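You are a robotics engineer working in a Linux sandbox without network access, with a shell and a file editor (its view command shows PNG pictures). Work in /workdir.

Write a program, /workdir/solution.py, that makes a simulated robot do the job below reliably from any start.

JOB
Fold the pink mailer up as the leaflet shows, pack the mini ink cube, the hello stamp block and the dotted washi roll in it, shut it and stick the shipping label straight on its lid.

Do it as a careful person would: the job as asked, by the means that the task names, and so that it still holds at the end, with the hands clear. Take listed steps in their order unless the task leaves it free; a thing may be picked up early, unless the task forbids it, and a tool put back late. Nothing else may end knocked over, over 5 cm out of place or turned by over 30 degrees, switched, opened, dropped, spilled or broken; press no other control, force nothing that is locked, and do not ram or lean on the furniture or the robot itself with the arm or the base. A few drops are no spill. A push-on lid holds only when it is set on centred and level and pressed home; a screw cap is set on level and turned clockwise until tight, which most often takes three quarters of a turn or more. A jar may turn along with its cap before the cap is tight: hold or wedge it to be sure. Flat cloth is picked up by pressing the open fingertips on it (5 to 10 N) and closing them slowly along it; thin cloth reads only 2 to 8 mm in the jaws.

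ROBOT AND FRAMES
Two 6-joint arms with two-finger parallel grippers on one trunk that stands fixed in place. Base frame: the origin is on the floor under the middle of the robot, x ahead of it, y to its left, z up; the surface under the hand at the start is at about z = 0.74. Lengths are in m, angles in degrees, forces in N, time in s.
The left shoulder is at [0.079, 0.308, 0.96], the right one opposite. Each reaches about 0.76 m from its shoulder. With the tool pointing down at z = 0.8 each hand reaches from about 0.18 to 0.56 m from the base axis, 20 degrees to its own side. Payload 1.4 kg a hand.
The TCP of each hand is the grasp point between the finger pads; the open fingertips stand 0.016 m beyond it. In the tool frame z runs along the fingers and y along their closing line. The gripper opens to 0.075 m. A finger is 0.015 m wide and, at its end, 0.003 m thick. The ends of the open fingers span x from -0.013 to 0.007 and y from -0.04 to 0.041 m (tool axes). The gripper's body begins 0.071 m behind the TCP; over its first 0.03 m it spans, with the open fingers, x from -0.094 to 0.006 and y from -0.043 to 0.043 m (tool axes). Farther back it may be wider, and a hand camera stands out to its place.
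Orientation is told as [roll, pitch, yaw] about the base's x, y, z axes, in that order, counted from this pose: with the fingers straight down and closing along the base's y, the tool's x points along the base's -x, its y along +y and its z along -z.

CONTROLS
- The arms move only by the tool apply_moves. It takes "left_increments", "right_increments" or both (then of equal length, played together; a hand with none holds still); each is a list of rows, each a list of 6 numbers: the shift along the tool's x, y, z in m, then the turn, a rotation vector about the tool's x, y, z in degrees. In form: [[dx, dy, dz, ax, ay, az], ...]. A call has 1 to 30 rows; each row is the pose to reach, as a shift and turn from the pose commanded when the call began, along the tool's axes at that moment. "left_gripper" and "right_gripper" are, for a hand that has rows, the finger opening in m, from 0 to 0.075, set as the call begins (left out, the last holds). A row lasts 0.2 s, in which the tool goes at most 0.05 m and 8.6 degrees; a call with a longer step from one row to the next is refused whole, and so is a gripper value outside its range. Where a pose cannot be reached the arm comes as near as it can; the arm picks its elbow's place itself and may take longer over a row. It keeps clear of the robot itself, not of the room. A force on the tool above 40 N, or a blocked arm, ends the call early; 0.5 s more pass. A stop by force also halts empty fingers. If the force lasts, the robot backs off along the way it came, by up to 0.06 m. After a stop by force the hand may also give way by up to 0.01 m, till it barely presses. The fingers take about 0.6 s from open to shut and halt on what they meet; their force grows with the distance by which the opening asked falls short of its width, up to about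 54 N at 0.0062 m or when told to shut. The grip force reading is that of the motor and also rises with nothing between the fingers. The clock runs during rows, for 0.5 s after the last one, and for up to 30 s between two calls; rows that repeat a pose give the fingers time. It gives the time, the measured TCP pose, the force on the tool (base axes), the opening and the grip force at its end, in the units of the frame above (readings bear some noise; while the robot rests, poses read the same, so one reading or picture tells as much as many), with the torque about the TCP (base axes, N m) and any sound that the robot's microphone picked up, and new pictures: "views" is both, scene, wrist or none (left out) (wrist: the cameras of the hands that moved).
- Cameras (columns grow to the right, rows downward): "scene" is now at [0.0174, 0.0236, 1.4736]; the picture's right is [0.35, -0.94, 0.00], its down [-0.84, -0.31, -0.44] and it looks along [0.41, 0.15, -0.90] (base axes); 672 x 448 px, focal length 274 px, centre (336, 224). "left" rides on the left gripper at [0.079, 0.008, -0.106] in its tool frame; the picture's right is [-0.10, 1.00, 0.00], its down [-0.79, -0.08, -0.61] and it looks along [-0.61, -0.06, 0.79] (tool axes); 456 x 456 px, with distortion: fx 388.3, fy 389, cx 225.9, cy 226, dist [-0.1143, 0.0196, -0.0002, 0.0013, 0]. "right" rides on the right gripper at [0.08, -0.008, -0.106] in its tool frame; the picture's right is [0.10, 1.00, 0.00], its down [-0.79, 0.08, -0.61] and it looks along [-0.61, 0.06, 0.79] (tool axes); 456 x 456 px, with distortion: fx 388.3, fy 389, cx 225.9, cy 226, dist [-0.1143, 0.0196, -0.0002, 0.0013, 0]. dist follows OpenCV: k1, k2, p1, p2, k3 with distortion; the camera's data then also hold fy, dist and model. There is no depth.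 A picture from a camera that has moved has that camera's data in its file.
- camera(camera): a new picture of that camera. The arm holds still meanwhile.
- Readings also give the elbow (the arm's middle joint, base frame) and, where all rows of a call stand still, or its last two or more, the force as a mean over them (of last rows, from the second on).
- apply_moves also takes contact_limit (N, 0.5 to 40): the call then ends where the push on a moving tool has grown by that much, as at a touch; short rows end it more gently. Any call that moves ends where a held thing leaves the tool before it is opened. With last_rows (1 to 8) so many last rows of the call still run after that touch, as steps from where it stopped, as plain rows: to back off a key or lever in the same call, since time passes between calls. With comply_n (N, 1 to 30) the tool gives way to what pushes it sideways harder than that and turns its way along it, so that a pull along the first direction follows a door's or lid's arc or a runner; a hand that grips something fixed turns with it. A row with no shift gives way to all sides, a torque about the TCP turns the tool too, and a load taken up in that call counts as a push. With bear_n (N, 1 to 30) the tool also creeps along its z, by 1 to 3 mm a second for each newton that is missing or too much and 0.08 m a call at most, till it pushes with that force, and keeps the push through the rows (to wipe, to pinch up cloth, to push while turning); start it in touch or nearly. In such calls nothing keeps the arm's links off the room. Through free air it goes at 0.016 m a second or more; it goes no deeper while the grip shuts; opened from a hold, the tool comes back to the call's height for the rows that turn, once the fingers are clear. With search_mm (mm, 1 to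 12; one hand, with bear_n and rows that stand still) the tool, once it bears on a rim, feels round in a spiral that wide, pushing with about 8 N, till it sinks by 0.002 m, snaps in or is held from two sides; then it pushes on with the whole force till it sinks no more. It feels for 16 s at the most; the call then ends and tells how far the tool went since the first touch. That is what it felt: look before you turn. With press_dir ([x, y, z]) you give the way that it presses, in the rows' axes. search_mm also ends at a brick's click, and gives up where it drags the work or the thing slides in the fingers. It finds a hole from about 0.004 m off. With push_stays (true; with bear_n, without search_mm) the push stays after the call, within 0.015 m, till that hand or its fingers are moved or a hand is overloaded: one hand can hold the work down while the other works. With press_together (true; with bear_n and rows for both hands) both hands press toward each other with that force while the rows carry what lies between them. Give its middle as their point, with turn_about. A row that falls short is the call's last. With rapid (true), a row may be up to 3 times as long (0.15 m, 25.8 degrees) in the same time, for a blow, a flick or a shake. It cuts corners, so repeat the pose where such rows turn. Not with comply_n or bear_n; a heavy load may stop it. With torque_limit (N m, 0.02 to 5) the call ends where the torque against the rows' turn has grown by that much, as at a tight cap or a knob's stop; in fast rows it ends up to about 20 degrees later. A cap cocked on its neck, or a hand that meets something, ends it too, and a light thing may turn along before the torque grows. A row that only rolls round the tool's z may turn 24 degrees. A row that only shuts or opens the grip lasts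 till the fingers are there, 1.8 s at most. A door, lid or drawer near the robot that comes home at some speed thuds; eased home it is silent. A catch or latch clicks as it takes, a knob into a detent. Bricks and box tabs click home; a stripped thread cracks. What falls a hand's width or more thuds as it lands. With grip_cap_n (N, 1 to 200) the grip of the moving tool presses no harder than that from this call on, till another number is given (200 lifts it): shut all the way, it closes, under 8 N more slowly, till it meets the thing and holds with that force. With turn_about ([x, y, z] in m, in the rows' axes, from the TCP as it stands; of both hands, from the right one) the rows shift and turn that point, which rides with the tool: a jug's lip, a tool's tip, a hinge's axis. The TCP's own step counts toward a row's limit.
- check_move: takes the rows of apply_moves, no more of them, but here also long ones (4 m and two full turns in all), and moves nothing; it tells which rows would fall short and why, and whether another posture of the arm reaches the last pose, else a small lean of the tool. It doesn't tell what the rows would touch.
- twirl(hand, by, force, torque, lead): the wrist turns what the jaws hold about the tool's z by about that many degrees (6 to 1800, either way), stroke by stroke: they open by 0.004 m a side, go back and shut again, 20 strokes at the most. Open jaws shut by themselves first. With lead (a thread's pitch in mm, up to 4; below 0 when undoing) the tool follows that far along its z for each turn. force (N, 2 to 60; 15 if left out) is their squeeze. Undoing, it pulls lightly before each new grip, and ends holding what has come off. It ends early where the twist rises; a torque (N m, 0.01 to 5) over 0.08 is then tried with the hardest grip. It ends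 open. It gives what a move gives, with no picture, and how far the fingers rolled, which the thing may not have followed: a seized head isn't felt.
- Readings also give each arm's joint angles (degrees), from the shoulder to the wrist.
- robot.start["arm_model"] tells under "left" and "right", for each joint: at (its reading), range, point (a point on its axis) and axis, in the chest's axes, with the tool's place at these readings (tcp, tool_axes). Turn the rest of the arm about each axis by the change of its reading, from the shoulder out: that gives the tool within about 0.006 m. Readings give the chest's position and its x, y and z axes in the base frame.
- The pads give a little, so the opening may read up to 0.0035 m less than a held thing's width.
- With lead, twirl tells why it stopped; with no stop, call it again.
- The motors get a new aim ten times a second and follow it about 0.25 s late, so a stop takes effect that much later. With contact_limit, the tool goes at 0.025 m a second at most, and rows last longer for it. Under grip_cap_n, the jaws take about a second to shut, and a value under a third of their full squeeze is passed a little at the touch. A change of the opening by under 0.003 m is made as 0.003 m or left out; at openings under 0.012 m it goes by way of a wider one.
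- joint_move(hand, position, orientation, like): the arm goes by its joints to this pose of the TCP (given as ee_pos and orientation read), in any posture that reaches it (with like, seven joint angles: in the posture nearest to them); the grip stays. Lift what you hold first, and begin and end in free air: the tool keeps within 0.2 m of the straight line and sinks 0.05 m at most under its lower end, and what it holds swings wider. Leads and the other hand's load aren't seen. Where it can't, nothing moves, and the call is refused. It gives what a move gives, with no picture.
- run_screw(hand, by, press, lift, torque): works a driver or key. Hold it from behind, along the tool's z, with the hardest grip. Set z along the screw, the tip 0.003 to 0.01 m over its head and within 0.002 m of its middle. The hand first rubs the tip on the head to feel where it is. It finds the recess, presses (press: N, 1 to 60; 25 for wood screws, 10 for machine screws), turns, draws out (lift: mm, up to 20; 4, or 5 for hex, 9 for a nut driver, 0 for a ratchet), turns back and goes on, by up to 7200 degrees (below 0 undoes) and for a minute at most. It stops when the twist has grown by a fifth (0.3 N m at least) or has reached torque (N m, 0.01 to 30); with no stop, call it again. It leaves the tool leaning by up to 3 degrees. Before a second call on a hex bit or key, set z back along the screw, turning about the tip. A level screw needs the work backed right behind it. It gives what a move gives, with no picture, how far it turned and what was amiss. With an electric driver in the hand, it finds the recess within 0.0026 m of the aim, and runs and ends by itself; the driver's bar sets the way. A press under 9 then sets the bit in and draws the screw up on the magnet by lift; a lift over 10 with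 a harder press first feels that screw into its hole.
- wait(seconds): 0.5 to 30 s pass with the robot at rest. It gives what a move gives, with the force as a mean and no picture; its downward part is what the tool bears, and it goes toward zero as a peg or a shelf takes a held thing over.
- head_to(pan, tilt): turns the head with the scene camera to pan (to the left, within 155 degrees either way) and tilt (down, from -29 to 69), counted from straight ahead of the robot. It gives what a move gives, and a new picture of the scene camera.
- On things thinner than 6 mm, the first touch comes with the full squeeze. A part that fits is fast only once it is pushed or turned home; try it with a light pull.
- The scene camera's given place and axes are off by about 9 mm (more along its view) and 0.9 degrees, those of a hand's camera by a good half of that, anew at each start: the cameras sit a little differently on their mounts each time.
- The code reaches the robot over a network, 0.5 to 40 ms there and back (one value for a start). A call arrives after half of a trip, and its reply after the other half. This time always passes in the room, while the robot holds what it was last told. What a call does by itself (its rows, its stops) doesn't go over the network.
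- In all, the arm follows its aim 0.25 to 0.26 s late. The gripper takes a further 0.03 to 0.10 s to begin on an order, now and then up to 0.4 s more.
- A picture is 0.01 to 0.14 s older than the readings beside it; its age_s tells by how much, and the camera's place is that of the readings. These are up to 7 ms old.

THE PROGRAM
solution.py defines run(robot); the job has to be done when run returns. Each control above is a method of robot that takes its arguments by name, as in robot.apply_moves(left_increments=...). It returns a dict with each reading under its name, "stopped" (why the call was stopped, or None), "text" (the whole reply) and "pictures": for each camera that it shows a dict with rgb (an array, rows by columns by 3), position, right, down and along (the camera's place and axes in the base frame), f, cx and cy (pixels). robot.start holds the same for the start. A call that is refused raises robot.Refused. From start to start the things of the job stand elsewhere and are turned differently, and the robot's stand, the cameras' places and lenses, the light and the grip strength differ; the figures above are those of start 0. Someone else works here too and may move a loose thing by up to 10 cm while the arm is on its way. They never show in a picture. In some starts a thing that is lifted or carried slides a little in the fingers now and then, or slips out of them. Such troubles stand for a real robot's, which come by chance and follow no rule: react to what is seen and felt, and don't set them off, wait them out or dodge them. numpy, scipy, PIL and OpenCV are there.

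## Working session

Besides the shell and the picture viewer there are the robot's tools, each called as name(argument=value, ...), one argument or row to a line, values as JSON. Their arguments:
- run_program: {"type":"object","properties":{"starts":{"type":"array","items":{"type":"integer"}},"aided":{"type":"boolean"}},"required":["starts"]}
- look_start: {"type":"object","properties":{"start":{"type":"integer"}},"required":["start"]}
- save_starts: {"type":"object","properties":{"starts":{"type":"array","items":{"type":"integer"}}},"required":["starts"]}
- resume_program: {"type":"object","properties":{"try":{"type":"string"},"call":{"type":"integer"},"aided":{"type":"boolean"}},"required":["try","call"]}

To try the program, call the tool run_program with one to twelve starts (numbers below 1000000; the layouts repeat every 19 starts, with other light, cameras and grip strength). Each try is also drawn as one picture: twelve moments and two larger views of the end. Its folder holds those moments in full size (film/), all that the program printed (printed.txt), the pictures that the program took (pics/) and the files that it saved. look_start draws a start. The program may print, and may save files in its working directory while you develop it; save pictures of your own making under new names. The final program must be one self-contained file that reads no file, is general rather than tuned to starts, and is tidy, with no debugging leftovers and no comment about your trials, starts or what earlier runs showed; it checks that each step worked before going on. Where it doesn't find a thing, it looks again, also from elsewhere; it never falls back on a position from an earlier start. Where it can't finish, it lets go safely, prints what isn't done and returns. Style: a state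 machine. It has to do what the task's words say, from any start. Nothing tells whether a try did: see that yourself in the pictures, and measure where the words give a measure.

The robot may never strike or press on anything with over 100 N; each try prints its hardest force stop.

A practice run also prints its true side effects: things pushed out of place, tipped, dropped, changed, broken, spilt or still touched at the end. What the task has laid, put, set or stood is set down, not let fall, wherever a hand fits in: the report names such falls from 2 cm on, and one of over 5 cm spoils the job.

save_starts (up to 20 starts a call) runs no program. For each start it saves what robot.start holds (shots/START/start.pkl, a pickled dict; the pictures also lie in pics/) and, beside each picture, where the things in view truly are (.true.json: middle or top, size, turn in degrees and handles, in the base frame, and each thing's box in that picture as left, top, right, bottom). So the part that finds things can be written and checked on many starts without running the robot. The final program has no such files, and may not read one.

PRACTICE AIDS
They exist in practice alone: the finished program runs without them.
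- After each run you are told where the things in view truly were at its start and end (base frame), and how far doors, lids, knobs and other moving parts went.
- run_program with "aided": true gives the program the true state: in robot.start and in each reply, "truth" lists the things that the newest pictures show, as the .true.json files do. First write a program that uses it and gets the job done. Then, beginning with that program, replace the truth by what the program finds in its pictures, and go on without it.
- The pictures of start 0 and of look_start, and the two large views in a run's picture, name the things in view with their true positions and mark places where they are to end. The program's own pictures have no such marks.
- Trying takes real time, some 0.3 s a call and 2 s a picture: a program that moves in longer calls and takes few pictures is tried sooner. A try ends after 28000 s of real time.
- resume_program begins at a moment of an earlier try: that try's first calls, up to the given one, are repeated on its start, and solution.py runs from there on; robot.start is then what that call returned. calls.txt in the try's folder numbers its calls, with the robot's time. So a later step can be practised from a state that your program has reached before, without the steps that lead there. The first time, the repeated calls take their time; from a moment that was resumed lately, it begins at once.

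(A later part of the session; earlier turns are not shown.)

View /workdir/tmp/m.png

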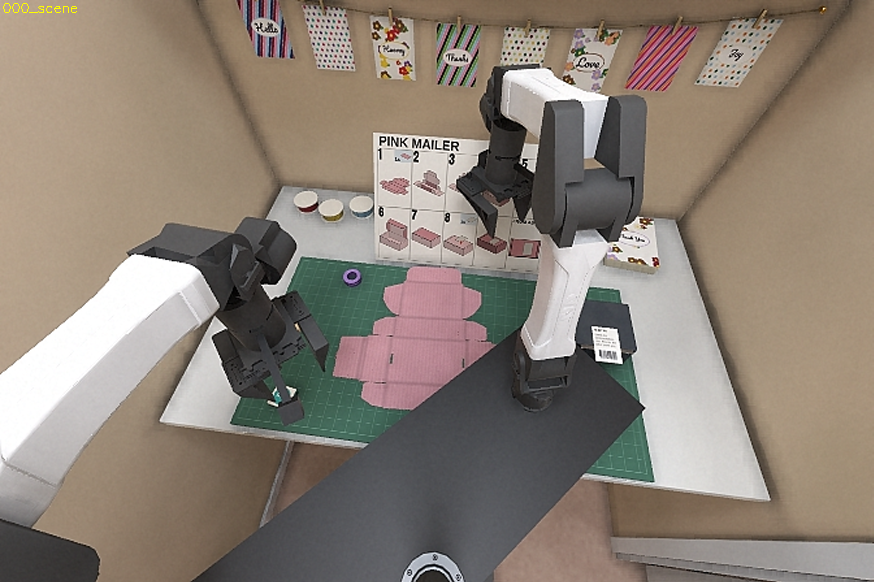

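```bash
cd /workdir && sed -i 's/d\[q\[:,2\]<-12\].min()/d[q[:,2]<-12].min(initial=99)/' tmp/l2.py && dev/py tmp/l2.py
```

```text
put {(1, 20): (1, 35), (1, 30): (2, 45), (1, 40): (2, 55), (-1, -30): (11, 55), (-1, -20): (28, 55), (-1, -10): (39, 55), (-1, 0): (54, 55), (-1, 10): (47, 55), (-1, 20): (40, 55), (-1, 30): (30, 55), (-1, 40): (27, 55), (-1, 50): (22, 55), (-1, 60): (18, 55), (-1, 70): (13, 55)}
0 397 -196: -1,-30:25 -1,-20:25 -1,-10:25 -1,0:35 -1,10:35 -1,20:45 -1,30:45 -1,40:45 -1,50:45 -1,60:35 
1 446 -313: -1,-30:25 -1,-20:25 -1,-10:25 -1,0:35 -1,10:35 -1,20:35 -1,30:25 
2 396 -226: -1,-30:25 -1,-20:35 -1,-10:35 -1,0:35 -1,10:45 -1,20:45 -1,30:45 -1,40:45 -1,50:35 
3 339 -256: -1,-30:45 -1,-20:45 -1,-10:45 -1,0:55 -1,10:55 -1,20:55 -1,30:55 -1,40:55 -1,70:5 
4 385 -212: -1,-30:25 -1,-20:25 -1,-10:35 -1,0:35 -1,10:45 -1,20:45 -1,30:55 -1,40:45 -1,50:45 -1,60:75 
5 378 -345: -1,-30:35 -1,-20:45 -1,-10:45 -1,0:55 -1,10:55 -1,20:45 
6 396 -290: -1,-30:35 -1,-20:35 -1,-10:35 -1,0:45 -1,10:45 -1,20:45 -1,30:45 -1,40:75 
7 343 -296: -1,-30:45 -1,-20:45 -1,-10:55 -1,0:55 -1,10:55 -1,20:55 -1,30:55 -1,60:5 -1,70:5 
8 383 -331: -1,-30:35 -1,-20:35 -1,-10:45 -1,0:55 -1,10:55 -1,20:45 -1,30:75 -1,60:5 
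9 490 -312: -1,-30:15 -1,-20:25 -1,-10:25 -1,0:25 -1,10:25 -1,20:25 -1,30:25 -1,40:15 
10 38 -501: 1,-10:75 1,0:55 1,10:45 1,20:35 1,30:25 1,40:35 1,50:55 
11 381 -309: -1,-30:35 -1,-20:35 -1,-10:45 -1,0:45 -1,10:55 -1,20:55 -1,30:45 -1,60:5 
12 428 -197: -1,-30:15 -1,-20:25 -1,-10:25 -1,0:35 -1,10:35 -1,20:35 -1,30:35 -1,40:35 -1,50:35 -1,60:25 -1,70:15 
13 337 -306: -1,-30:45 -1,-20:45 -1,-10:55 -1,0:55 -1,10:55 -1,20:55 -1,30:65 -1,60:5 
14 477 -369: -1,-30:25 -1,-20:25 -1,-10:25 -1,0:25 -1,10:25 -1,20:25 -1,30:25 
15 383 -375: -1,-30:35 -1,-20:45 -1,-10:45 -1,0:55 -1,10:45 -1,20:75 -1,50:5 
16 428 -281: -1,-30:15 -1,-20:25 -1,-10:35 -1,0:35 -1,10:35 -1,20:45 -1,30:35 -1,40:35 
17 385 -231: -1,-30:25 -1,-20:25 -1,-10:35 -1,0:35 -1,10:45 -1,20:55 -1,30:55 -1,40:45 -1,50:35 
18 537 -295: -1,-30:15 -1,-20:15 -1,-10:25 -1,0:25 -1,10:25 -1,20:25 -1,30:25 -1,40:15 -1,50:15 -1,60:5 
```

```bash
cd /workdir && cat > dev/e6.py <<'E'
def LP(p,phi,az=-10,flip=-1,at=(0,0,0)):
    zt=vec(cos(az),sin(az),0); xt=flip*vec(-sin(az),cos(az),0); R=np.array([xt,cross(zt,xt),zt]).T
    return frame(p,turn(phi*EY)@R)@frame(-vec(*at))
def lab(j,tag):
    j.body.view('right'); t=truth_now()[0].get('shipping label'); st(j,tag,['right']); log('   ',t and (to_world(t['centre']),t['size'],t['yaw']+90,t['tilt'],t['foot_top_z']))
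def main(robot):
    j=restore(robot); b=j.body; b.view('scene')
    t=truth_now()[0]['shipping label']; C=frame(to_world(t['centre']),turn((t['yaw']+90)*EZ))
    b.swing({'right':C@LP((-40,0,30),50)},{'right':30}); lab(j,'above')
    b.move('right',C@LP((-32,0,0),50)); b.settle('right'); b.move('right',C@LP((-19,0,-1),50),speed=20); lab(j,'in')
    b.move('right',C@LP((-19,0,6),50),speed=20); lab(j,'lift')
    b.move('right',C@LP((-21,0,3),50),gap=16); lab(j,'half')
    b.move('right',C@LP((-23,0,2),50),gap=0,grip_cap_n=15); b.grip('right',0); lab(j,'shut')
    for p in((-20,0,15),(-10,0,35),(-5,0,55),(-10,0,80)):
        b.move('right',C@LP(p,50),speed=30); lab(j,str(p))
    checkpoint(j,'label')
E
dev/build.py dev/e6.py runs/060_start1/c0390.pkl
```

```text
(no output)
```

resume_program(
  try="060_start1",
  call=390,
  aided=true,
)

```text
start 1: the program ran to its end; ended at 602 s after 24 calls; force stops 0; side effects: km label is still touched; picture: runs/061_start1/film.png
truly, at the start (base frame, m): pink mailer middle [0.352, 0.001, 0.75], turned -89.0 degrees; mini ink cube middle [0.571, 0.204, 0.758], turned 100.0 degrees; pink mailer inside top [0.356, 0.001, 0.752], turned -89.0 degrees; hello stamp block middle [0.514, 0.273, 0.758], turned 81.0 degrees; dotted washi roll middle [0.395, 0.386, 0.757], turned 137.0 degrees; shipping label middle [0.446, -0.313, 0.824], turned -89.0 degrees; pink mailer right front ear middle [0.277, -0.102, 0.75], turned to -0.0 degrees (shut 90.0, open 0.0); pink mailer front wall middle [0.274, 0.0, 0.75], turned to 0.0 degrees (shut 90.0, open 0.0); pink mailer right outer wall middle [0.353, -0.109, 0.75], turned to 0.0 degrees (shut 90.0, open 0.0); pink mailer right wall top middle [0.354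, -0.139, 0.75], turned to -0.0 degrees (shut 90.0, open 0.0); pink mailer right inner wall middle [0.354, -0.168, 0.75], turned to -0.0 degrees (shut 90.0, open 0.0); pink mailer right back ear middle [0.43, -0.1, 0.75], turned to 0.0 degrees (shut 90.0, open 0.0); pink mailer left front ear middle [0.274, 0.102, 0.75], turned to -0.0 degrees (shut 90.0, open 0.0); pink mailer back wall middle [0.43, 0.002, 0.75], turned to -0.0 degrees (shut 90.0, open 0.0); green project mat middle [0.427, 0.002, 0.744], turned -89.0 degrees; pink mailer left inner wall middle [0.35, 0.17, 0.75], turned to -0.0 degrees (shut 90.0, open 0.0)
truly, at the end (base frame, m): mini ink cube middle [0.572, 0.204, 0.758], turned 100.0 degrees; hello stamp block middle [0.514, 0.273, 0.758], turned 81.0 degrees; dotted washi roll middle [0.395, 0.386, 0.757], turned 137.0 degrees; shipping label middle [0.451, -0.313, 0.883], turned -89.0 degrees; label feeder middle [0.492, -0.312, 0.786], turned -89.0 degrees; pink mailer right wall top middle [0.353, -0.076, 0.804], turned to 82.0 degrees (shut 90.0, open 0.0); pink mailer right outer wall middle [0.353, -0.08, 0.777], turned to 89.5 degrees (shut 90.0, open 0.0); pink mailer right inner wall middle [0.353, -0.072, 0.779], turned to 97.2 degrees (shut 90.0, open 0.0); pink mailer right front ear middle [0.323, -0.076, 0.776], turned to 89.9 degrees (shut 90.0, open 0.0); pink mailer lid middle [0.354, 0.004, 0.802], turned to 90.9 degrees (shut 90.0, open 0.0); pink mailer back wall middle [0.404, 0.004, 0.777], turned to 91.1 degrees (shut 90.0, open 0.0); pink mailer left wall top middle [0.354, 0.084, 0.804], turned to 79.9 degrees (shut 90.0, open 0.0); green project mat middle [0.427, 0.002, 0.744], turned -89.0 degrees; pink mailer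 tuck flap middle [0.305, 0.004, 0.777], turned to 88.6 degrees (shut 90.0, open 0.0); pink mailer front wall middle [0.302, 0.004, 0.777], turned to 89.3 degrees (shut 90.0, open 0.0); pink mailer left inner wall middle [0.354, 0.08, 0.779], turned to 99.2 degrees (shut 90.0, open 0.0)
truly, parts that move: pink mailer right front ear turns from 90 (shut) to 0 (open) degrees: -0 at the start, -0 to 90 on the way, 89.9 at the end; pink mailer front wall turns from 90 (shut) to 0 (open) degrees: 0 at the start, 0 to 89.3 on the way, 89.3 at the end; pink mailer right outer wall turns from 90 (shut) to 0 (open) degrees: 0 at the start, 0 to 90.5 on the way, 89.5 at the end; pink mailer right wall top turns from 90 (shut) to 0 (open) degrees: -0 at the start, -0 to 82 on the way, 82 at the end; pink mailer right inner wall turns from 90 (shut) to 0 (open) degrees: -0 at the start, -0 to 97.2 on the way, 97.2 at the end; pink mailer right back ear turns from 90 (shut) to 0 (open) degrees: 0 at the start, 0 to 0 on the way, 0 at the end; pink mailer left front ear turns from 90 (shut) to 0 (open) degrees: -0 at the start, -0 to -0 on the way, -0 at the end; pink mailer back wall turns from 90 (shut) to 0 (open) degrees: -0 at the start, -0 to 91.1 on the way, 91.1 at the end
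```

```bash
cd /workdir && W=110 dev/lg; dev/mont.py 5 0.7 $(ls $(dev/last)/pics/*right.png | sed 's/$/:40,120,400,456/')
```

```text
[393] above r[  54.7 -317.5  104.7] e[-0.4 -1.6 -0.4] F[-1.1  0.9  1. ] g30.1  lid:91 flap:89
    (array([ 446., -313.,   75.]), [0.05, 0.075, 0.0], 1.0, 0, [0.824, 0.825])
[399] in r[  74.7 -315.8   71.4] e[-1.4 -0.5 -2.6] F[-1.6  0.9  1.9] g30.1  lid:91 flap:89
    (array([ 446., -313.,   75.]), [0.05, 0.075, 0.0], 1.0, 0, [0.824, 0.825])
[401] lift r[  76.4 -315.7   81.5] e[ 0.4 -0.4  0.5] F[-0.5  0.5  0.4] g30.1  lid:91 flap:89
    (array([ 447., -313.,   77.]), [0.05, 0.075, 0.0], 1.0, 0, [0.824, 0.828])
[403] half r[  70.8 -315.9   73.8] e[-3.3 -0.5 -4.2] F[-0.5  0.2  1.2] g16.1  lid:91 flap:89
    (array([ 446., -313.,   76.]), [0.05, 0.075, 0.0], 1.0, 1, [0.824, 0.826])
[406] shut r[  74.3 -316.1   85.5] e[ 2.2 -0.7  8.4] F[ 5.6 -2.3 -6.5] g0.3  lid:91 flap:89
    (array([ 451., -313.,   85.]), [0.05, 0.075, 0.0], 1.0, 0, [0.824, 0.843])
[408] (-20, 0, 15) r[  75.3 -316.3   89.8] e[ 0.2 -0.9 -0.3] F[-1.1  0.8  1. ] g0.3  lid:91 flap:89
    (array([ 451., -313.,   87.]), [0.05, 0.075, 0.0], 1.0, 9, [0.824, 0.848])
[410] (-10, 0, 35) r[  85.  -316.2  109.4] e[-0.  -1.1 -0.6] F[-1.2  0.8  1.1] g0.3  lid:91 flap:89
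    (array([ 458., -313.,   97.]), [0.05, 0.075, 0.0], 1.0, 33, [0.824, 0.868])
[412] (-5, 0, 55) r[  90.  -315.2  129.9] e[-0.1 -0.2 -0.1] F[-0.4  0.4  0.3] g0.3  lid:91 flap:89
    (array([ 456., -313.,  109.]), [0.05, 0.075, 0.0], 1.0, 53, [0.828, 0.888])
[414] (-10, 0, 80) r[  85.6 -315.3  155.1] e[ 0.5 -0.2  0.1] F[-0.2 -0.1  0.1] g0.3  lid:91 flap:89
    (array([ 451., -313.,  134.]), [0.05, 0.075, 0.0], 1.0, 53, [0.853, 0.913])
== checkpoint 414 label t=602.1
(470, 1260, 3)
```

View /workdir/tmp/m.png

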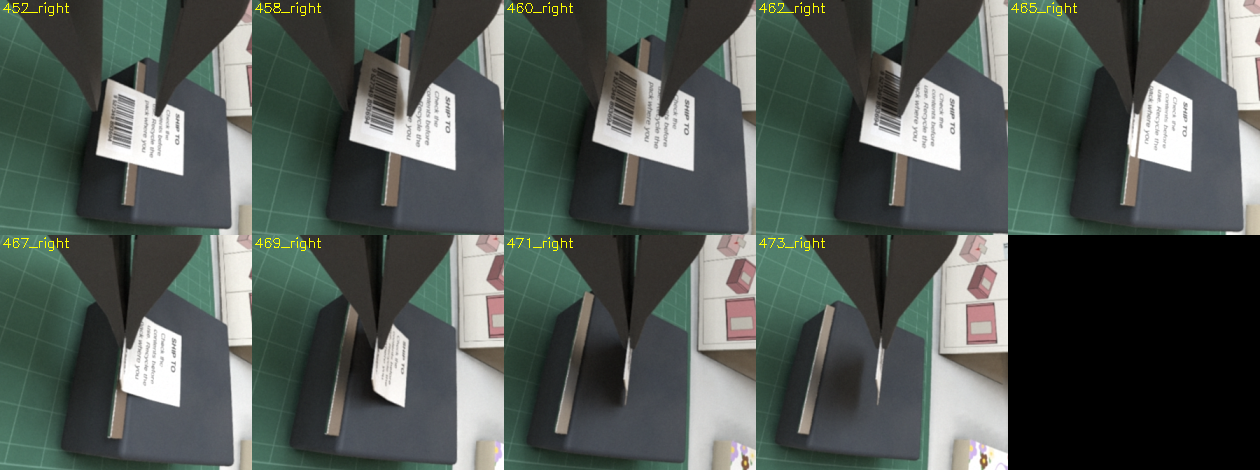

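```bash
cd /workdir && python - <<'E'
s=open('dev/e6.py').read()
s=s[:s.index('def main')].replace("(to_world(t['centre']),t['size'],","(place(inverse(j.tracker.box),to_world(t['centre'])),")+'''def main(robot):
    j=restore(robot); b=j.body; L=W(j,'left'); sync(j,'scene'); B=j.tracker.box
    P=lambda a,dz=0,dx=0,g=0,phi=50:B@LP((37.5-58*cos(a)+dx,-23,56+58*sin(a)+dz),phi,at=(0,-g/2,0))
    b.swing({'right':P(53,25),'left':B@St((15,60,75),90,(45,90))},{'left':0}); b.settle('right'); lab(j,'above'); b.view('left'); checkpoint(j,'above')
    for a,dz in((53,3),(48,0),(35,0),(20,0),(10,0)):
        b.move('right',P(a,dz),speed=30); lab(j,f'a{a}')
    b.view('left'); checkpoint(j,'laid')
    b.move('right',P(10,g=10),gap=10); lab(j,'open'); b.view('left')
    for dx in(-8,-16,-24,-34):
        b.move('right',P(10,-4,dx,g=10),speed=30); lab(j,f'dx{dx}')
    b.view('left'); b.move('right',P(10,30,-34,g=10),speed=30); lab(j,'up')
'''
open('dev/e7.py','w').write(s)
E
dev/build.py dev/e7.py runs/061_start1/c0414.pkl;  dev/py dev/dry.py 2>&1 | tail
```

```text
main:1154 hh -13
main:1156 hh -12
main:1156 hh -6
main:1156 hh 2
main:1158 hh 10
main:1160 hh 11
```

resume_program(
  try="061_start1",
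  call=414,
  aided=true,
)

```text
start 1: the program ran to its end; ended at 621 s after 33 calls; force stops 0; side effects: none; picture: runs/062_start1/film.png
truly, at the start (base frame, m): pink mailer middle [0.352, 0.001, 0.75], turned -89.0 degrees; mini ink cube middle [0.571, 0.204, 0.758], turned 100.0 degrees; pink mailer inside top [0.356, 0.001, 0.752], turned -89.0 degrees; hello stamp block middle [0.514, 0.273, 0.758], turned 81.0 degrees; dotted washi roll middle [0.395, 0.386, 0.757], turned 137.0 degrees; shipping label middle [0.446, -0.313, 0.824], turned -89.0 degrees; pink mailer right front ear middle [0.277, -0.102, 0.75], turned to -0.0 degrees (shut 90.0, open 0.0); pink mailer front wall middle [0.274, 0.0, 0.75], turned to 0.0 degrees (shut 90.0, open 0.0); pink mailer right outer wall middle [0.353, -0.109, 0.75], turned to 0.0 degrees (shut 90.0, open 0.0); pink mailer right wall top middle [0.354, -0.139, 0.75], turned to -0.0 degrees (shut 90.0, open 0.0); pink mailer right inner wall middle [0.354, -0.168, 0.75], turned to -0.0 degrees (shut 90.0, open 0.0); pink mailer right back ear middle [0.43, -0.1, 0.75], turned to 0.0 degrees (shut 90.0, open 0.0); pink mailer left front ear middle [0.274, 0.102, 0.75], turned to -0.0 degrees (shut 90.0, open 0.0); pink mailer back wall middle [0.43, 0.002, 0.75], turned to -0.0 degrees (shut 90.0, open 0.0); green project mat middle [0.427, 0.002, 0.744], turned -89.0 degrees; pink mailer left inner wall middle [0.35, 0.17, 0.75], turned to -0.0 degrees (shut 90.0, open 0.0)
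truly, at the end (base frame, m): pink mailer middle [0.341, -0.001, 0.75], turned -96.0 degrees; mini ink cube middle [0.572, 0.204, 0.758], turned 100.0 degrees; dotted washi roll middle [0.395, 0.386, 0.757], turned 137.0 degrees; shipping label middle [0.338, -0.022, 0.804], turned -95.0 degrees; pink mailer left wall top middle [0.349, 0.078, 0.804], turned to 79.9 degrees (shut 90.0, open 0.0); pink mailer left inner wall middle [0.349, 0.075, 0.779], turned to 99.2 degrees (shut 90.0, open 0.0); pink mailer left outer wall middle [0.35, 0.082, 0.777], turned to 89.6 degrees (shut 90.0, open 0.0); pink mailer lid middle [0.341, -0.001, 0.802], turned to 91.0 degrees (shut 90.0, open 0.0); pink mailer tuck flap middle [0.292, 0.004, 0.777], turned to 88.6 degrees (shut 90.0, open 0.0); pink mailer front wall middle [0.289, 0.004, 0.777], turned to 89.3 degrees (shut 90.0, open 0.0); pink mailer right wall top middle [0.332, -0.081, 0.804], turned to 82.0 degrees (shut 90.0, open 0.0); pink mailer right front ear middle [0.303, -0.078, 0.776], turned to 89.9 degrees (shut 90.0, open 0.0); pink mailer right lid wing middle [0.334, -0.072, 0.783], turned to 92.9 degrees (shut 90.0, open 0.0); pink mailer back wall middle [0.392, -0.007, 0.777], turned to 91.1 degrees (shut 90.0, open 0.0); pink mailer right inner wall middle [0.333, -0.077, 0.779], turned to 97.2 degrees (shut 90.0, open 0.0); pink mailer right outer wall middle [0.332, -0.084, 0.777], turned to 89.5 degrees (shut 90.0, open 0.0)
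truly, parts that move: pink mailer right front ear turns from 90 (shut) to 0 (open) degrees: -0 at the start, -0 to 90 on the way, 89.9 at the end; pink mailer front wall turns from 90 (shut) to 0 (open) degrees: 0 at the start, 0 to 89.3 on the way, 89.3 at the end; pink mailer right outer wall turns from 90 (shut) to 0 (open) degrees: 0 at the start, 0 to 90.5 on the way, 89.5 at the end; pink mailer right wall top turns from 90 (shut) to 0 (open) degrees: -0 at the start, -0 to 82 on the way, 82 at the end; pink mailer right inner wall turns from 90 (shut) to 0 (open) degrees: -0 at the start, -0 to 97.2 on the way, 97.2 at the end; pink mailer right back ear turns from 90 (shut) to 0 (open) degrees: 0 at the start, 0 to 0 on the way, 0 at the end; pink mailer left front ear turns from 90 (shut) to 0 (open) degrees: -0 at the start, -0 to -0 on the way, -0 at the end; pink mailer back wall turns from 90 (shut) to 0 (open) degrees: -0 at the start, -0 to 91.1 on the way, 91.1 at the end
```

```bash
cd /workdir && W=100 dev/lg; dev/mont.py 6 0.6 $(ls $(dev/last)/pics/*t.png | tail -n +2| sed 's/$/:40,120,400,456/')
```

```text
[416] look s box [353.3   2.6  -0.4]  agr 0.85/432 lid=91(91) flap=88(89) lw=89 rw=93
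[421] above r[  0.8 -36.3 126.4] e[ -1.8 -13.3  -0.9] F[0.4 1.9 0.1] g0.3 T353,4,-1 front:92 lid:91 
    (array([ 15. , -40.4, 105. ]), -2.0, 54, [0.823, 0.885])
== checkpoint 422 above t=608.6
[424] a53 r[ -1.  -33.4 115.7] e[ -3.6 -10.4  10.4] F[ 3.7  1.4 -4.2] g0.3 T353,4,-1 front:92 lid:91
    (array([ 15. , -36.4,  96. ]), -2.0, 52, [0.815, 0.875])
[426] a48 r[ -1.5 -33.7 109.7] e[ -0.2 -10.7  10.6] F[ 2.4  1.5 -3.7] g0.3 T353,4,-1 lid:91 flap:89 
    (array([ 15. , -35.4,  90. ]), -3.0, 51, [0.81, 0.869])
[428] a35 r[-15.2 -16.4  89.7] e[-5.2  6.6  0.4] F[ 2.9 -1.3 -1.6] g0.3 T353,4,-1 lid:91 flap:89 rw:
    (array([  6.8, -16.5,  78. ]), 0.0, 34, [0.805, 0.849])
[430] a20 r[-19.4 -19.3  77.7] e[-2.4  3.7  1.9] F[ 2.  -0.7 -1.5] g0.3 T353,4,-1 lid:91 flap:89 rw:
    (array([  3.8, -19.5,  72. ]), 0.0, 22, [0.805, 0.837])
[432] a10 r[-21.3 -19.8  68.2] e[-1.7  3.2  2.2] F[ 1.7 -0.6 -1.4] g0.3 T354,4,0 back:92 lid:91 flap
    (array([  3.8, -19.5,  67. ]), 0.0, 5, [0.805, 0.827])
== checkpoint 433 laid t=614.1
[435] open r[-26.  -20.2  64.1] e[-2.6  2.8  1.3] F[ 1.9 -0.6 -1.3] g10.1 T351,4,-1 lid:91 flap:89 r
    (array([ -2.1, -20.6,  64. ]), 0.0, 13, [0.805, 0.821])
[438] dx-8 r[-32.3 -21.   60.4] e[-0.8  2.   1.6] F[ 1.2 -0.4 -1. ] g10.1 T351,4,-1 lid:91 flap:89 r
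    (array([ -3.1, -20.6,  59. ]), 0.0, 5, [0.805, 0.812])
[440] dx-16 r[-40.3 -23.2  59.2] e[-0.8 -0.2  0.4] F[ 0.8 -0.1 -0.5] g10.1 T351,3,-1 lid:91 rw:93
    (array([ -3.1, -20.6,  55. ]), 0.0, 3, [0.802, 0.806])
[442] dx-24 r[-47.4 -23.6  59.1] e[ 0.  -0.6  0.3] F[ 0.4 -0.  -0.3] g10.1 T351,3,-1 z2 t2 lid:91 rw
    (array([ -5.1, -20.6,  56. ]), 0.0, 5, [0.802, 0.808])
[444] dx-34 r[-57.2 -23.4  59.3] e[ 0.3 -0.4  0.4] F[ 0.4 -0.1 -0.3] g10.1 T342,-1,-6 z2 t2 lid:91 f
    (array([-15.1, -24.7,  56. ]), -5.0, 5, [0.802, 0.808])
[447] up r[-57.3 -24.   92.1] e[ 0.1 -1.  -0.7] F[-0.3  0.2  0.4] g10.1 T341,-1,-6 lid:91 flap:89 rw
    (array([-15.1, -24.7,  55. ]), -5.0, 3, [0.802, 0.806])
(606, 1296, 3)
```

View /workdir/tmp/m.png

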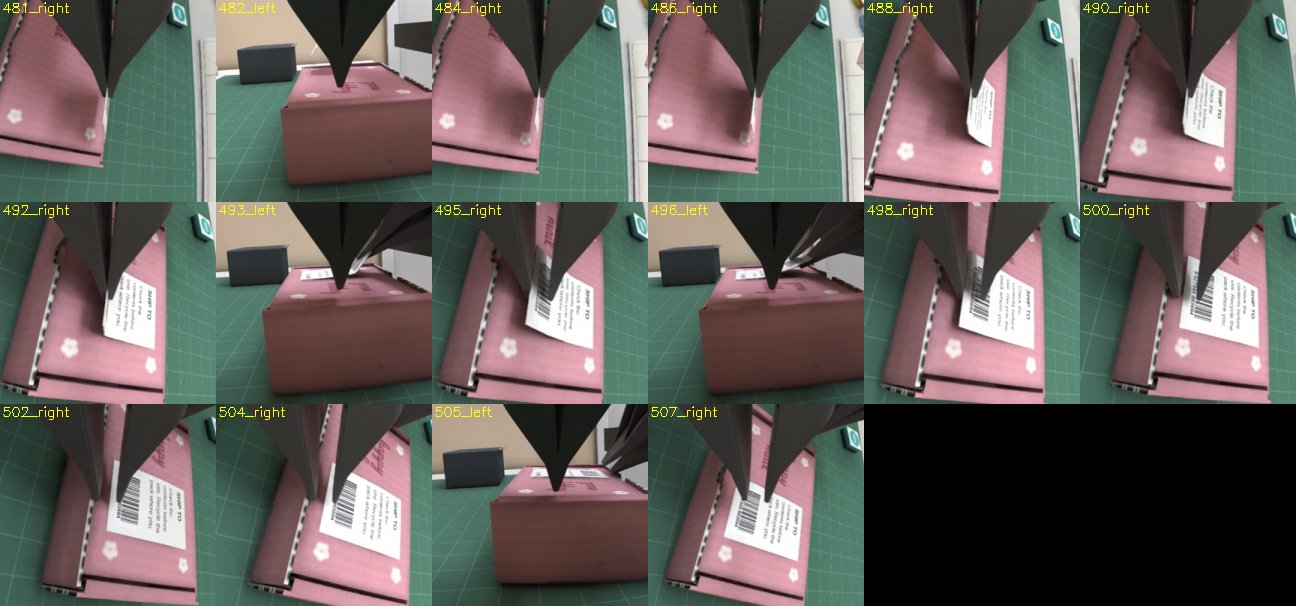

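```bash
cd /workdir && cat > tmp/p.py <<'E'
from opt import *
import opt
exec(open('dev/strokes.py').read())
opt.GRID.update({n:grid(n,5) for n in PANELS})
T=cloud(A(front=90,back=90,o=90,t=81,i=98,fe=90,be=90))
bx=[boxat(350,0,0),boxat(385,0,0)]
for nm,gap,ys,xs in(('cube',48,(27,30,33),(0,5,10,15,20)),('stamp',40,(-31,-34,-37),(0,5,10,15)),('ring',48,(0,-8),(-24,-20,-16))):
  for y in ys:
    for x in xs:
        R=[]
        for lean in range(10,56,3):
            S=[scores('left',St((x,y,z),180,(lean,180)),gap,T,None,bx) for z in(11,30)]
            R.append((min(min(s['card'],s['plate']-4,s['room']) for s in S),lean,S[0]))
        w,l,S=max(R,key=lambda r:r[0]); ok=[r[1] for r in R if r[0]>w-1.5]; print(nm,x,y,'lean',ok[0],ok[-1],fmt(S))
E
dev/py tmp/p.py
```

```text
cube 0 27 lean 31 37 card 4
cube 5 27 lean 34 43 card 3 plate 31
cube 10 27 lean 37 43 card 3
cube 15 27 lean 40 43 card 3 mat 34
cube 20 27 lean 40 43 card 2 mat 27
cube 0 30 lean 31 34 card 2
cube 5 30 lean 31 43 card 1 plate 31
cube 10 30 lean 34 46 card 1
cube 15 30 lean 37 46 card 0
cube 20 30 lean 40 46 card -0 mat 34
cube 0 33 lean 28 34 card -0
cube 5 33 lean 31 34 card -1
cube 10 33 lean 34 37 card -1
cube 15 33 lean 34 49 card -2
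cube 20 33 lean 37 52 card -3
stamp 0 -31 lean 31 37 card 4
stamp 5 -31 lean 34 43 card 3 plate 31
stamp 10 -31 lean 37 43 card 3
stamp 15 -31 lean 40 43 card 3 mat 34
stamp 0 -34 lean 31 34 card 2
stamp 5 -34 lean 31 43 card 1 plate 31
stamp 10 -34 lean 34 46 card 1
stamp 15 -34 lean 37 46 card 0
stamp 0 -37 lean 28 34 card -0
stamp 5 -37 lean 31 34 card -1
stamp 10 -37 lean 34 37 card -1
stamp 15 -37 lean 34 49 card -2
ring -24 0 lean 19 19 card 3 plate 35
ring -20 0 lean 22 22 card 4 plate 30
ring -16 0 lean 22 25 card 5 plate 34
ring -24 -8 lean 19 19 card 3 plate 35
ring -20 -8 lean 19 22 card 4
ring -16 -8 lean 22 25 card 5 plate 34
```

```bash
cd /workdir && sed -i "s/^for nm,gap,ys,xs in.*/for nm,gap,ys,xs in(('cube',48,(27,30),(-20,-16,-12)),('stamp',40,(-31,-34),(-20,-16,-12)),('ring',48,(8,),(18,22,26))):/" tmp/p.py && dev/py tmp/p.py && cat > tmp/p2.py <<'E'
from opt import *
from lay import LAY
PP=platepts(np.eye(4))
for s,d in LAY.items():
    I={k.split()[-1]:v for k,v in d.items() if k.split()[-1] in('cube','block','roll')}; print(s,end=': ')
    for n,(x,y,yaw) in I.items():
        ob=np.array([(a+u,b+v,19) for m,(a,b,_) in I.items() if m!=n for u in(-22,0,22) for v in(-22,0,22)],float); R=[]
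        for h in HANDS:
          for psi in {'cube':np.arange(4)*90+yaw,'block':np.arange(2)*180+yaw+90,'roll':range(0,360,15)}[n]:
            P=stance((x,y,9),psi,44 if n=='roll' else 24,psi); q,r=solve_arm(h,P); r=min(r,solve_arm(h,shifted(P,40*EZ))[1])
            if r>0: r=min(r,hdist(h,P,60,PP)[0].min()-8,ddist(drums(h,Chain(h,q)),PP)-8,hdist(h,P,60,ob)[0].min()*2)
            R.append((round(r),h[0],psi%360))
        print(n,*max(R),end=' | ')
    print()
E
dev/py tmp/p2.py
```

```text
cube -20 27 lean 22 22 card 4 plate 30
cube -16 27 lean 22 25 card 5 plate 26
cube -12 27 lean 25 28 card 5 plate 29
cube -20 30 lean 22 22 card 4 plate 30
cube -16 30 lean 22 28 card 3 plate 34
cube -12 30 lean 25 31 card 3 plate 29
stamp -20 -31 lean 19 22 card 4
stamp -16 -31 lean 22 25 card 5 plate 26
stamp -12 -31 lean 25 28 card 5 plate 29
stamp -20 -34 lean 19 22 card 4
stamp -16 -34 lean 22 25 card 4 plate 34
stamp -12 -34 lean 25 31 card 3 plate 29
ring 18 8 lean 43 46 card 8 mat 27
ring 22 8 lean 46 46 card 11 mat 19
ring 26 8 lean 49 49 card 9 mat 11
0: cube 58 l 171 | block 65 l 161 | roll 40 l 135 | 
1: cube 35 l 190 | block 29 l 261 | roll 46 l 255 | 
2: cube 63 l 164 | block 38 l 232 | roll 24 l 255 | 
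3: cube 53 l 134 | block 36 l 168 | roll 51 l 225 | 
4: cube 56 l 212 | block 35 l 269 | roll 59 l 225 | 
5: cube 62 l 140 | block 6 l 233 | roll 62 r 270 | 
6: cube 52 l 130 | block 20 l 252 | roll 64 l 195 | 
7: cube 67 l 181 | block 30 l 178 | roll 63 r 225 | 
8: cube 44 l 190 | block 31 l 224 | roll 62 l 195 | 
9: cube 40 r 263 | block 5 l 114 | roll 46 l 120 | 
10: cube 56 l 125 | block 45 r 249 | roll 62 r 165 | 
11: cube -14 r 236 | block 34 l 83 | roll 32 r 255 | 
12: cube -1 l 239 | block 31 l 121 | roll 57 l 210 | 
13: cube 26 l 261 | block 24 l 269 | roll 49 r 240 | 
14: cube 34 l 126 | block 42 l 96 | 
15: cube -15 r 225 | block -2 r 198 | roll 63 r 225 | 
16: cube -4 r 311 | block 27 l 281 | roll 60 l 210 | 
17: cube -11 l 319 | block 40 l 229 | roll 50 l 225 | 
18: cube 64 l 187 | block 39 l 141 | roll 33 l 120 | 
```

```bash
cd /workdir && grep -ho '{[^{]*"\(folding \)\?leaflet[^}]*}' shots/10/pics/*.true.json | head -2; python - <<'E'
import json,glob
seen=set()
for f in sorted(glob.glob('shots/*/pics/*.true.json')):
    J=json.load(open(f))
    for t in J if isinstance(J,list) else J['things']:
        if t['name'] not in seen and not t['name'].startswith('pink mailer') and not any(w in t['name'] for w in('cube','block','roll','mat','shipping')): seen.add(t['name']); print(f[6:9],t)
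E
cat > dev/top.py <<'E'
from lib import *
def scene(s):
    p=pickle.load(open(f'/workdir/shots/{s}/start.pkl','rb'))['pictures']['scene']; return View('scene',p,None,None,None)
def top(v,z=0,k=2.5):
    X,Y=np.meshgrid(np.arange(800,50,-k),np.arange(620,-520,-k),indexing='ij')
    px=v.project(np.stack([X,Y,0*X+z],-1)).astype(np.float32); im=cv2.remap(v.rgb[...,::-1].copy(),px[...,0],px[...,1],cv2.INTER_LINEAR)
    for x in range(100,800,100): cv2.putText(im,str(x),(0,int((800-x)/k)+4),0,.35,(0,255,255)); im[int((800-x)/k),30::6]=(0,255,255)
    im[::6,int(620/k)]=(0,255,255); return im
if __name__=='__main__':
    S=[top(scene(int(s))) for s in sys.argv[1:]]; cv2.imwrite('/workdir/tmp/m.png',np.vstack([np.hstack(S[i:i+3]) for i in range(0,len(S),3)]))
E
dev/py dev/top.py 3 7 15 17 18 14
```

```text
10/ {'name': 'mailer leaflet', 'centre': [0.481, -0.501, 0.873], 'size': [0.42, 0.193, 0.265], 'yaw': -135.0, 'tilt': 0, 'foot_top_z': [0.74, 1.005], 'box': [-14, 283, 29, 414]}
6/p {'name': 'label feeder', 'centre': [0.441, -0.289, 0.786], 'size': [0.12, 0.118, 0.075], 'yaw': -89.0, 'tilt': 0, 'foot_top_z': [0.749, 0.824]}
```

View /workdir/tmp/m.png

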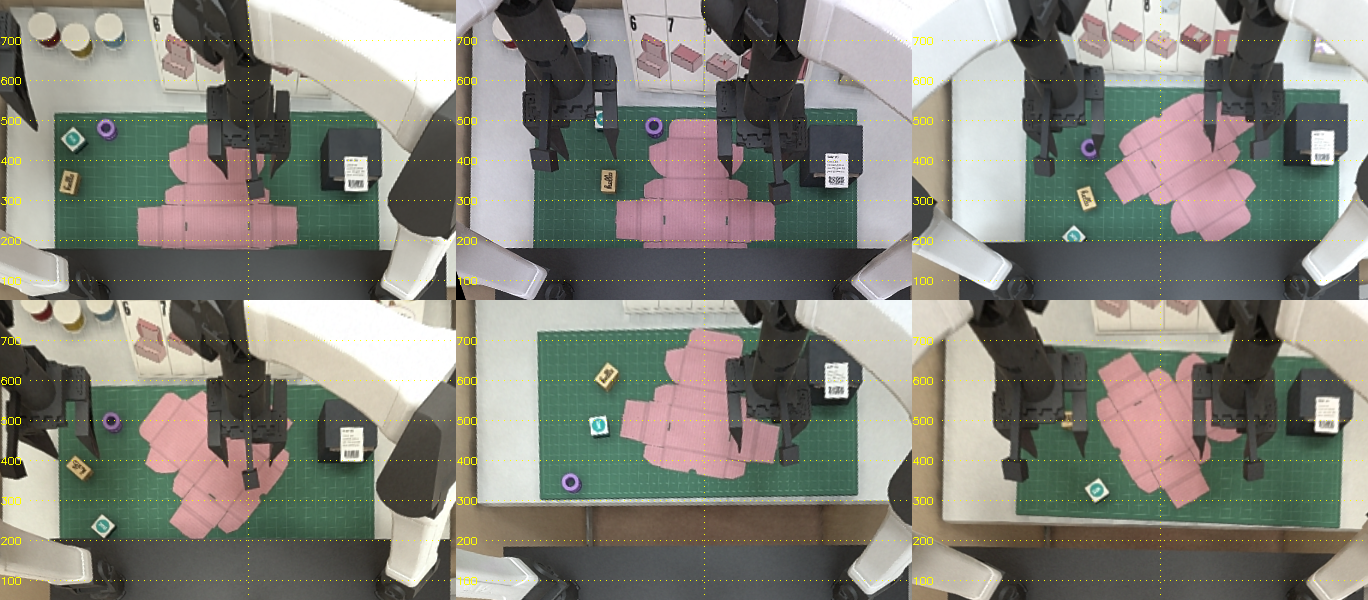

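```bash
cd /workdir && cat > tmp/lf.py <<'E'
from top import *
v=scene(10); k=1.3
foot=v.on_level(np.array([(374,258),(530,271)])/k,-9); topp=v.on_level(np.array([(372.5,133),(450,136)])/k,256)
T=inverse(frame((38,-501,0),turn(-45*EZ))); print(place(T,foot),place(T,topp))
print(place(T,v.on_level(np.array([(299,257),(620,289),(229,423),(653,481)])/k,0)),place(T,v.on_level(np.array([(607,345)])/k,75)))
print(place(T,v.on_level(np.array([(281,186),(676,220),(159,421),(769,500)])/k,-9)))
E
dev/py tmp/lf.py; cat > dev/e5.py <<'E'
def main(robot):
    j=restore(robot); b=j.body; tr=j.tracker; L=W(j,'left'); R=W(j,'right')
    for at in ARM_AT.values(): tr.state[at+2]+=1.1
    for h in HANDS: b.arms[h].in_step=False
    for gap,lean,f in((60,0,3),(60,0,8),(60,25,5),(0,0,5),(60,-40,5)):
        sync(j,'scene'); P=lambda x,z:St((x,20,z),90,(lean,90))
        L.swing(P(0,40),gap); L.go(P(0,3),speed=40); L.go(P(0,2.7),push=(0,0,-f)); L.st(f'g{gap} l{lean} f{f}')
        L.go(P(-25,2.7),push=(-.65*f,0,-f),speed=30); b.view('scene'); L.st('drag'); L.go(P(-25,2.7)); L.by(0,0,30)
E
dev/build.py dev/e5.py runs/007_start1/c0036.pkl
```

```text
[[229.5 537.4  -9. ]
 [235.8 134.5  -9. ]] [[371.5 532.6 256. ]
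 [381.1 361.7 256. ]]
[[ 202.7  727.4    0. ]
 [ 200.2  -79.5    0. ]
 [-213.9  728.1    0. ]
 [-218.8  -74.     0. ]] [[ 5.6  6.  75. ]]
[[ 467.8  876.1   -9. ]
 [ 464.7 -276.7   -9. ]
 [-225.4  872.9   -9. ]
 [-223.7 -277.3   -9. ]]
```

resume_program(
  try="007_start1",
  call=36,
  aided=true,
)

```text
start 1: the program ran to its end; ended at 95 s after 39 calls; force stops 0; side effects: none; picture: runs/063_start1/film.png
truly, at the start (base frame, m): pink mailer middle [0.352, 0.001, 0.75], turned -89.0 degrees; mini ink cube middle [0.571, 0.204, 0.758], turned 100.0 degrees; pink mailer inside top [0.356, 0.001, 0.752], turned -89.0 degrees; hello stamp block middle [0.514, 0.273, 0.758], turned 81.0 degrees; dotted washi roll middle [0.395, 0.386, 0.757], turned 137.0 degrees; shipping label middle [0.446, -0.313, 0.824], turned -89.0 degrees; pink mailer right front ear middle [0.277, -0.102, 0.75], turned to -0.0 degrees (shut 90.0, open 0.0); pink mailer front wall middle [0.274, 0.0, 0.75], turned to 0.0 degrees (shut 90.0, open 0.0); pink mailer right outer wall middle [0.353, -0.109, 0.75], turned to 0.0 degrees (shut 90.0, open 0.0); pink mailer right wall top middle [0.354, -0.139, 0.75], turned to -0.0 degrees (shut 90.0, open 0.0); pink mailer right inner wall middle [0.354, -0.168, 0.75], turned to -0.0 degrees (shut 90.0, open 0.0); pink mailer right back ear middle [0.43, -0.1, 0.75], turned to 0.0 degrees (shut 90.0, open 0.0); pink mailer left front ear middle [0.274, 0.102, 0.75], turned to -0.0 degrees (shut 90.0, open 0.0); pink mailer back wall middle [0.43, 0.002, 0.75], turned to -0.0 degrees (shut 90.0, open 0.0); green project mat middle [0.427, 0.002, 0.744], turned -89.0 degrees; pink mailer left inner wall middle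 [0.35, 0.17, 0.75], turned to -0.0 degrees (shut 90.0, open 0.0)
truly, at the end (base frame, m): pink mailer middle [0.327, -0.002, 0.75], turned -88.0 degrees; mini ink cube middle [0.571, 0.204, 0.758], turned 100.0 degrees; hello stamp block middle [0.514, 0.273, 0.758], turned 81.0 degrees; dotted washi roll middle [0.395, 0.386, 0.757], turned 137.0 degrees; shipping label middle [0.446, -0.313, 0.824], turned -89.0 degrees; pink mailer front wall middle [0.249, -0.004, 0.751], turned to 0.0 degrees (shut 90.0, open 0.0); pink mailer left outer wall middle [0.324, 0.108, 0.751], turned to 0.0 degrees (shut 90.0, open 0.0); pink mailer back wall middle [0.405, 0.0, 0.75], turned to 0.0 degrees (shut 90.0, open 0.0); pink mailer left front ear middle [0.247, 0.098, 0.751], turned to 0.0 degrees (shut 90.0, open 0.0); pink mailer left wall top middle [0.323, 0.138, 0.751], turned to -0.0 degrees (shut 90.0, open 0.0); pink mailer left back ear middle [0.4, 0.102, 0.751], turned to 0.0 degrees (shut 90.0, open 0.0); green project mat middle [0.427, 0.002, 0.744], turned -89.0 degrees; pink mailer right outer wall middle [0.33, -0.112, 0.751], turned to 0.1 degrees (shut 90.0, open 0.0); pink mailer right front ear middle [0.253, -0.106, 0.751], turned to 0.0 degrees (shut 90.0, open 0.0); pink mailer left inner wall middle [0.322, 0.167, 0.751], turned to -0.0 degrees (shut 90.0, open 0.0); pink mailer right back ear middle [0.406, -0.102, 0.751], turned to 0.0 degrees (shut 90.0, open 0.0)
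truly, parts that move: pink mailer right front ear turns from 90 (shut) to 0 (open) degrees: -0 at the start, -0 to -0 on the way, 0 at the end; pink mailer front wall turns from 90 (shut) to 0 (open) degrees: 0 at the start, 0 to 0 on the way, 0 at the end; pink mailer right outer wall turns from 90 (shut) to 0 (open) degrees: 0 at the start, 0 to 0.1 on the way, 0.1 at the end; pink mailer right wall top turns from 90 (shut) to 0 (open) degrees: -0 at the start, -0 to -0 on the way, -0 at the end; pink mailer right inner wall turns from 90 (shut) to 0 (open) degrees: -0 at the start, -0 to -0 on the way, -0 at the end; pink mailer right back ear turns from 90 (shut) to 0 (open) degrees: 0 at the start, 0 to 0 on the way, 0 at the end; pink mailer left front ear turns from 90 (shut) to 0 (open) degrees: -0 at the start, -0 to -0 on the way, 0 at the end; pink mailer back wall turns from 90 (shut) to 0 (open) degrees: -0 at the start, -0 to -0 on the way, 0 at the end
```

```bash
cd /workdir && dev/lg | grep -v look
```

```text
[42] g60 l0 f3 l[-1.6 18.   2.5] e[-1.6 -2.  -0.2] F[ 0.4  0.5 -3.1] g59.8 T352,1,1 
[44] drag l[-20.9  16.    3.9] e[ 4.1 -4.   1.2] F[-2.2  0.5 -3.3] g59.8 T349,1,1 
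[51] g60 l0 f8 l[-0.4 19.4  3.1] e[-0.4 -0.6  0.4] F[ 0.1  0.1 -8.2] g59.8 T349,1,1 
[53] drag l[-23.8  17.4   3.9] e[ 1.2 -2.6  1.2] F[-5.1  0.4 -8.5] g59.5 T341,0,1 
[60] g60 l25 f5 l[-0.2 21.1  5.9] e[-0.2  1.1  3.2] F[ 0.4 -0.9 -7.3] g59.8 T341,0,1 
[62] drag l[-12.6  19.7   7.6] e[12.4 -0.3  4.9] F[-4.5 -0.8 -6.6] g59.5 T335,-1,1 
[69] g0 l0 f5 l[-1.7 21.9  2.9] e[-1.7  1.9  0.2] F[ 0.3 -0.1 -5.2] g0.0 T335,-1,1 
[71] drag l[-18.2  19.4   3.8] e[ 6.8 -0.6  1.1] F[-4.1 -0.1 -5. ] g0.0 T327,-2,2 
ast):
  File "solution.py", line 974, in run
    try: main(robot)
         ~~~~^^^^^^^
  File "solution.py", line 1152, in main
    L.swing(P(0,40),gap); L.go(P(0,3),speed=40); L.go(P(0,2.7),push=(0,0,-f)); L.st(f'g{gap} l{lean} f{f}')
    ~~~~~~~^^^^^^^^^^^^^
  File "solution.py", line 995, in swing
    def swing(s,p,gap=0): s.b.swing({s.h:s.w(p)},{s.h:gap})
                          ~~~~~~~~~^^^^^^^^^^^^^^^^^^^^^^^^
  File "solution.py", line 841, in swing
    raise Trouble(f"the {hand} hand cannot reach {pose[:3, 3].round()}")
<run_path>.Trouble: the left hand cannot reach [326.  18.  40.]
```

```bash
cd /workdir && cat > dev/e5.py <<'E'
def main(robot):
    j=restore(robot); b=j.body; tr=j.tracker; L=W(j,'left'); R=W(j,'right')
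    for at in ARM_AT.values(): tr.state[at+2]+=1.1
    for h in HANDS: b.arms[h].in_step=False
    for k,moves in enumerate((((300,0,0),(300,0,-30),(320,-10,-70)),((320,0,-30),(320,0,0),(352,10,0),(352,-10,0)))):
        sync(j,'scene'); P=lambda y,z:St((0,y,z),180,(6,90),at=(0,31,0))
        L.swing(P(82,30),60); L.go(P(82,6),speed=40); b.settle('left'); L.go(P(82,2.7),push=(0,0,-1.5)); L.st('on')
        for y in(80,78,76,73):
            L.go(P(y,1),push=(0,-.7,-1.5),speed=10); L.st(f'y{y}')
        b.view('left'); L.go(P(76,.5)); L.st('rest')
        for x,y,yaw in moves:
            b.move('left',frame((x,y,0),turn(yaw*EZ))@P(77.6,.3),speed=50); b.view('scene'); L.st(f'{x},{y},{yaw}')
        b.view('left'); L.by(0,0,30); b.view('scene'); L.st('up')
E
dev/build.py dev/e5.py runs/007_start1/c0036.pkl
```

```text
(no output)
```

resume_program(
  try="007_start1",
  call=36,
  aided=true,
)

```text
start 1: the program ran to its end; ended at 99 s after 49 calls; force stops 0; side effects: none; picture: runs/064_start1/film.png
truly, at the start (base frame, m): pink mailer middle [0.352, 0.001, 0.75], turned -89.0 degrees; mini ink cube middle [0.571, 0.204, 0.758], turned 100.0 degrees; pink mailer inside top [0.356, 0.001, 0.752], turned -89.0 degrees; hello stamp block middle [0.514, 0.273, 0.758], turned 81.0 degrees; dotted washi roll middle [0.395, 0.386, 0.757], turned 137.0 degrees; shipping label middle [0.446, -0.313, 0.824], turned -89.0 degrees; pink mailer right front ear middle [0.277, -0.102, 0.75], turned to -0.0 degrees (shut 90.0, open 0.0); pink mailer front wall middle [0.274, 0.0, 0.75], turned to 0.0 degrees (shut 90.0, open 0.0); pink mailer right outer wall middle [0.353, -0.109, 0.75], turned to 0.0 degrees (shut 90.0, open 0.0); pink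 mailer right wall top middle [0.354, -0.139, 0.75], turned to -0.0 degrees (shut 90.0, open 0.0); pink mailer right inner wall middle [0.354, -0.168, 0.75], turned to -0.0 degrees (shut 90.0, open 0.0); pink mailer right back ear middle [0.43, -0.1, 0.75], turned to 0.0 degrees (shut 90.0, open 0.0); pink mailer left front ear middle [0.274, 0.102, 0.75], turned to -0.0 degrees (shut 90.0, open 0.0); pink mailer back wall middle [0.43, 0.002, 0.75], turned to -0.0 degrees (shut 90.0, open 0.0); green project mat middle [0.427, 0.002, 0.744], turned -89.0 degrees; pink mailer left inner wall middle [0.35, 0.17, 0.75], turned to -0.0 degrees (shut 90.0, open 0.0)
truly, at the end (base frame, m): pink mailer middle [0.356, -0.006, 0.75], turned -89.0 degrees; mini ink cube middle [0.571, 0.204, 0.758], turned 100.0 degrees; pink mailer inside top [0.36, -0.005, 0.752], turned -89.0 degrees; hello stamp block middle [0.514, 0.273, 0.758], turned 81.0 degrees; shipping label middle [0.446, -0.313, 0.824], turned -89.0 degrees; pink mailer left outer wall middle [0.354, 0.104, 0.75], turned to 0.0 degrees (shut 90.0, open 0.0); green project mat middle [0.427, 0.002, 0.744], turned -89.0 degrees; pink mailer front wall middle [0.278, -0.007, 0.751], turned to 0.0 degrees (shut 90.0, open 0.0); pink mailer back wall middle [0.434, -0.004, 0.75], turned to -0.0 degrees (shut 90.0, open 0.0); pink mailer left front ear middle [0.278, 0.095, 0.751], turned to 0.0 degrees (shut 90.0, open 0.0); pink mailer left wall top middle [0.354, 0.134, 0.751], turned to 0.0 degrees (shut 90.0, open 0.0); pink mailer left back ear middle [0.431, 0.098, 0.751], turned to 0.0 degrees (shut 90.0, open 0.0); pink mailer left inner wall middle [0.353, 0.163, 0.751], turned to 0.0 degrees (shut 90.0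, open 0.0); pink mailer right outer wall middle [0.358, -0.116, 0.75], turned to -0.0 degrees (shut 90.0, open 0.0); pink mailer left lid wing middle [0.51, 0.088, 0.751], turned to 0.0 degrees (shut 90.0, open 0.0); pink mailer lid middle [0.511, -0.003, 0.75], turned to 0.0 degrees (shut 90.0, open 0.0)
truly, parts that move: pink mailer right front ear turns from 90 (shut) to 0 (open) degrees: -0 at the start, -0 to -0 on the way, 0 at the end; pink mailer front wall turns from 90 (shut) to 0 (open) degrees: 0 at the start, 0 to 0 on the way, 0 at the end; pink mailer right outer wall turns from 90 (shut) to 0 (open) degrees: 0 at the start, 0 to 0 on the way, -0 at the end; pink mailer right wall top turns from 90 (shut) to 0 (open) degrees: -0 at the start, -0 to -0 on the way, 0 at the end; pink mailer right inner wall turns from 90 (shut) to 0 (open) degrees: -0 at the start, -0 to -0 on the way, -0 at the end; pink mailer right back ear turns from 90 (shut) to 0 (open) degrees: 0 at the start, 0 to 0 on the way, 0 at the end; pink mailer left front ear turns from 90 (shut) to 0 (open) degrees: -0 at the start, -0 to -0 on the way, 0 at the end; pink mailer back wall turns from 90 (shut) to 0 (open) degrees: -0 at the start, -0 to -0 on the way, -0 at the end
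```

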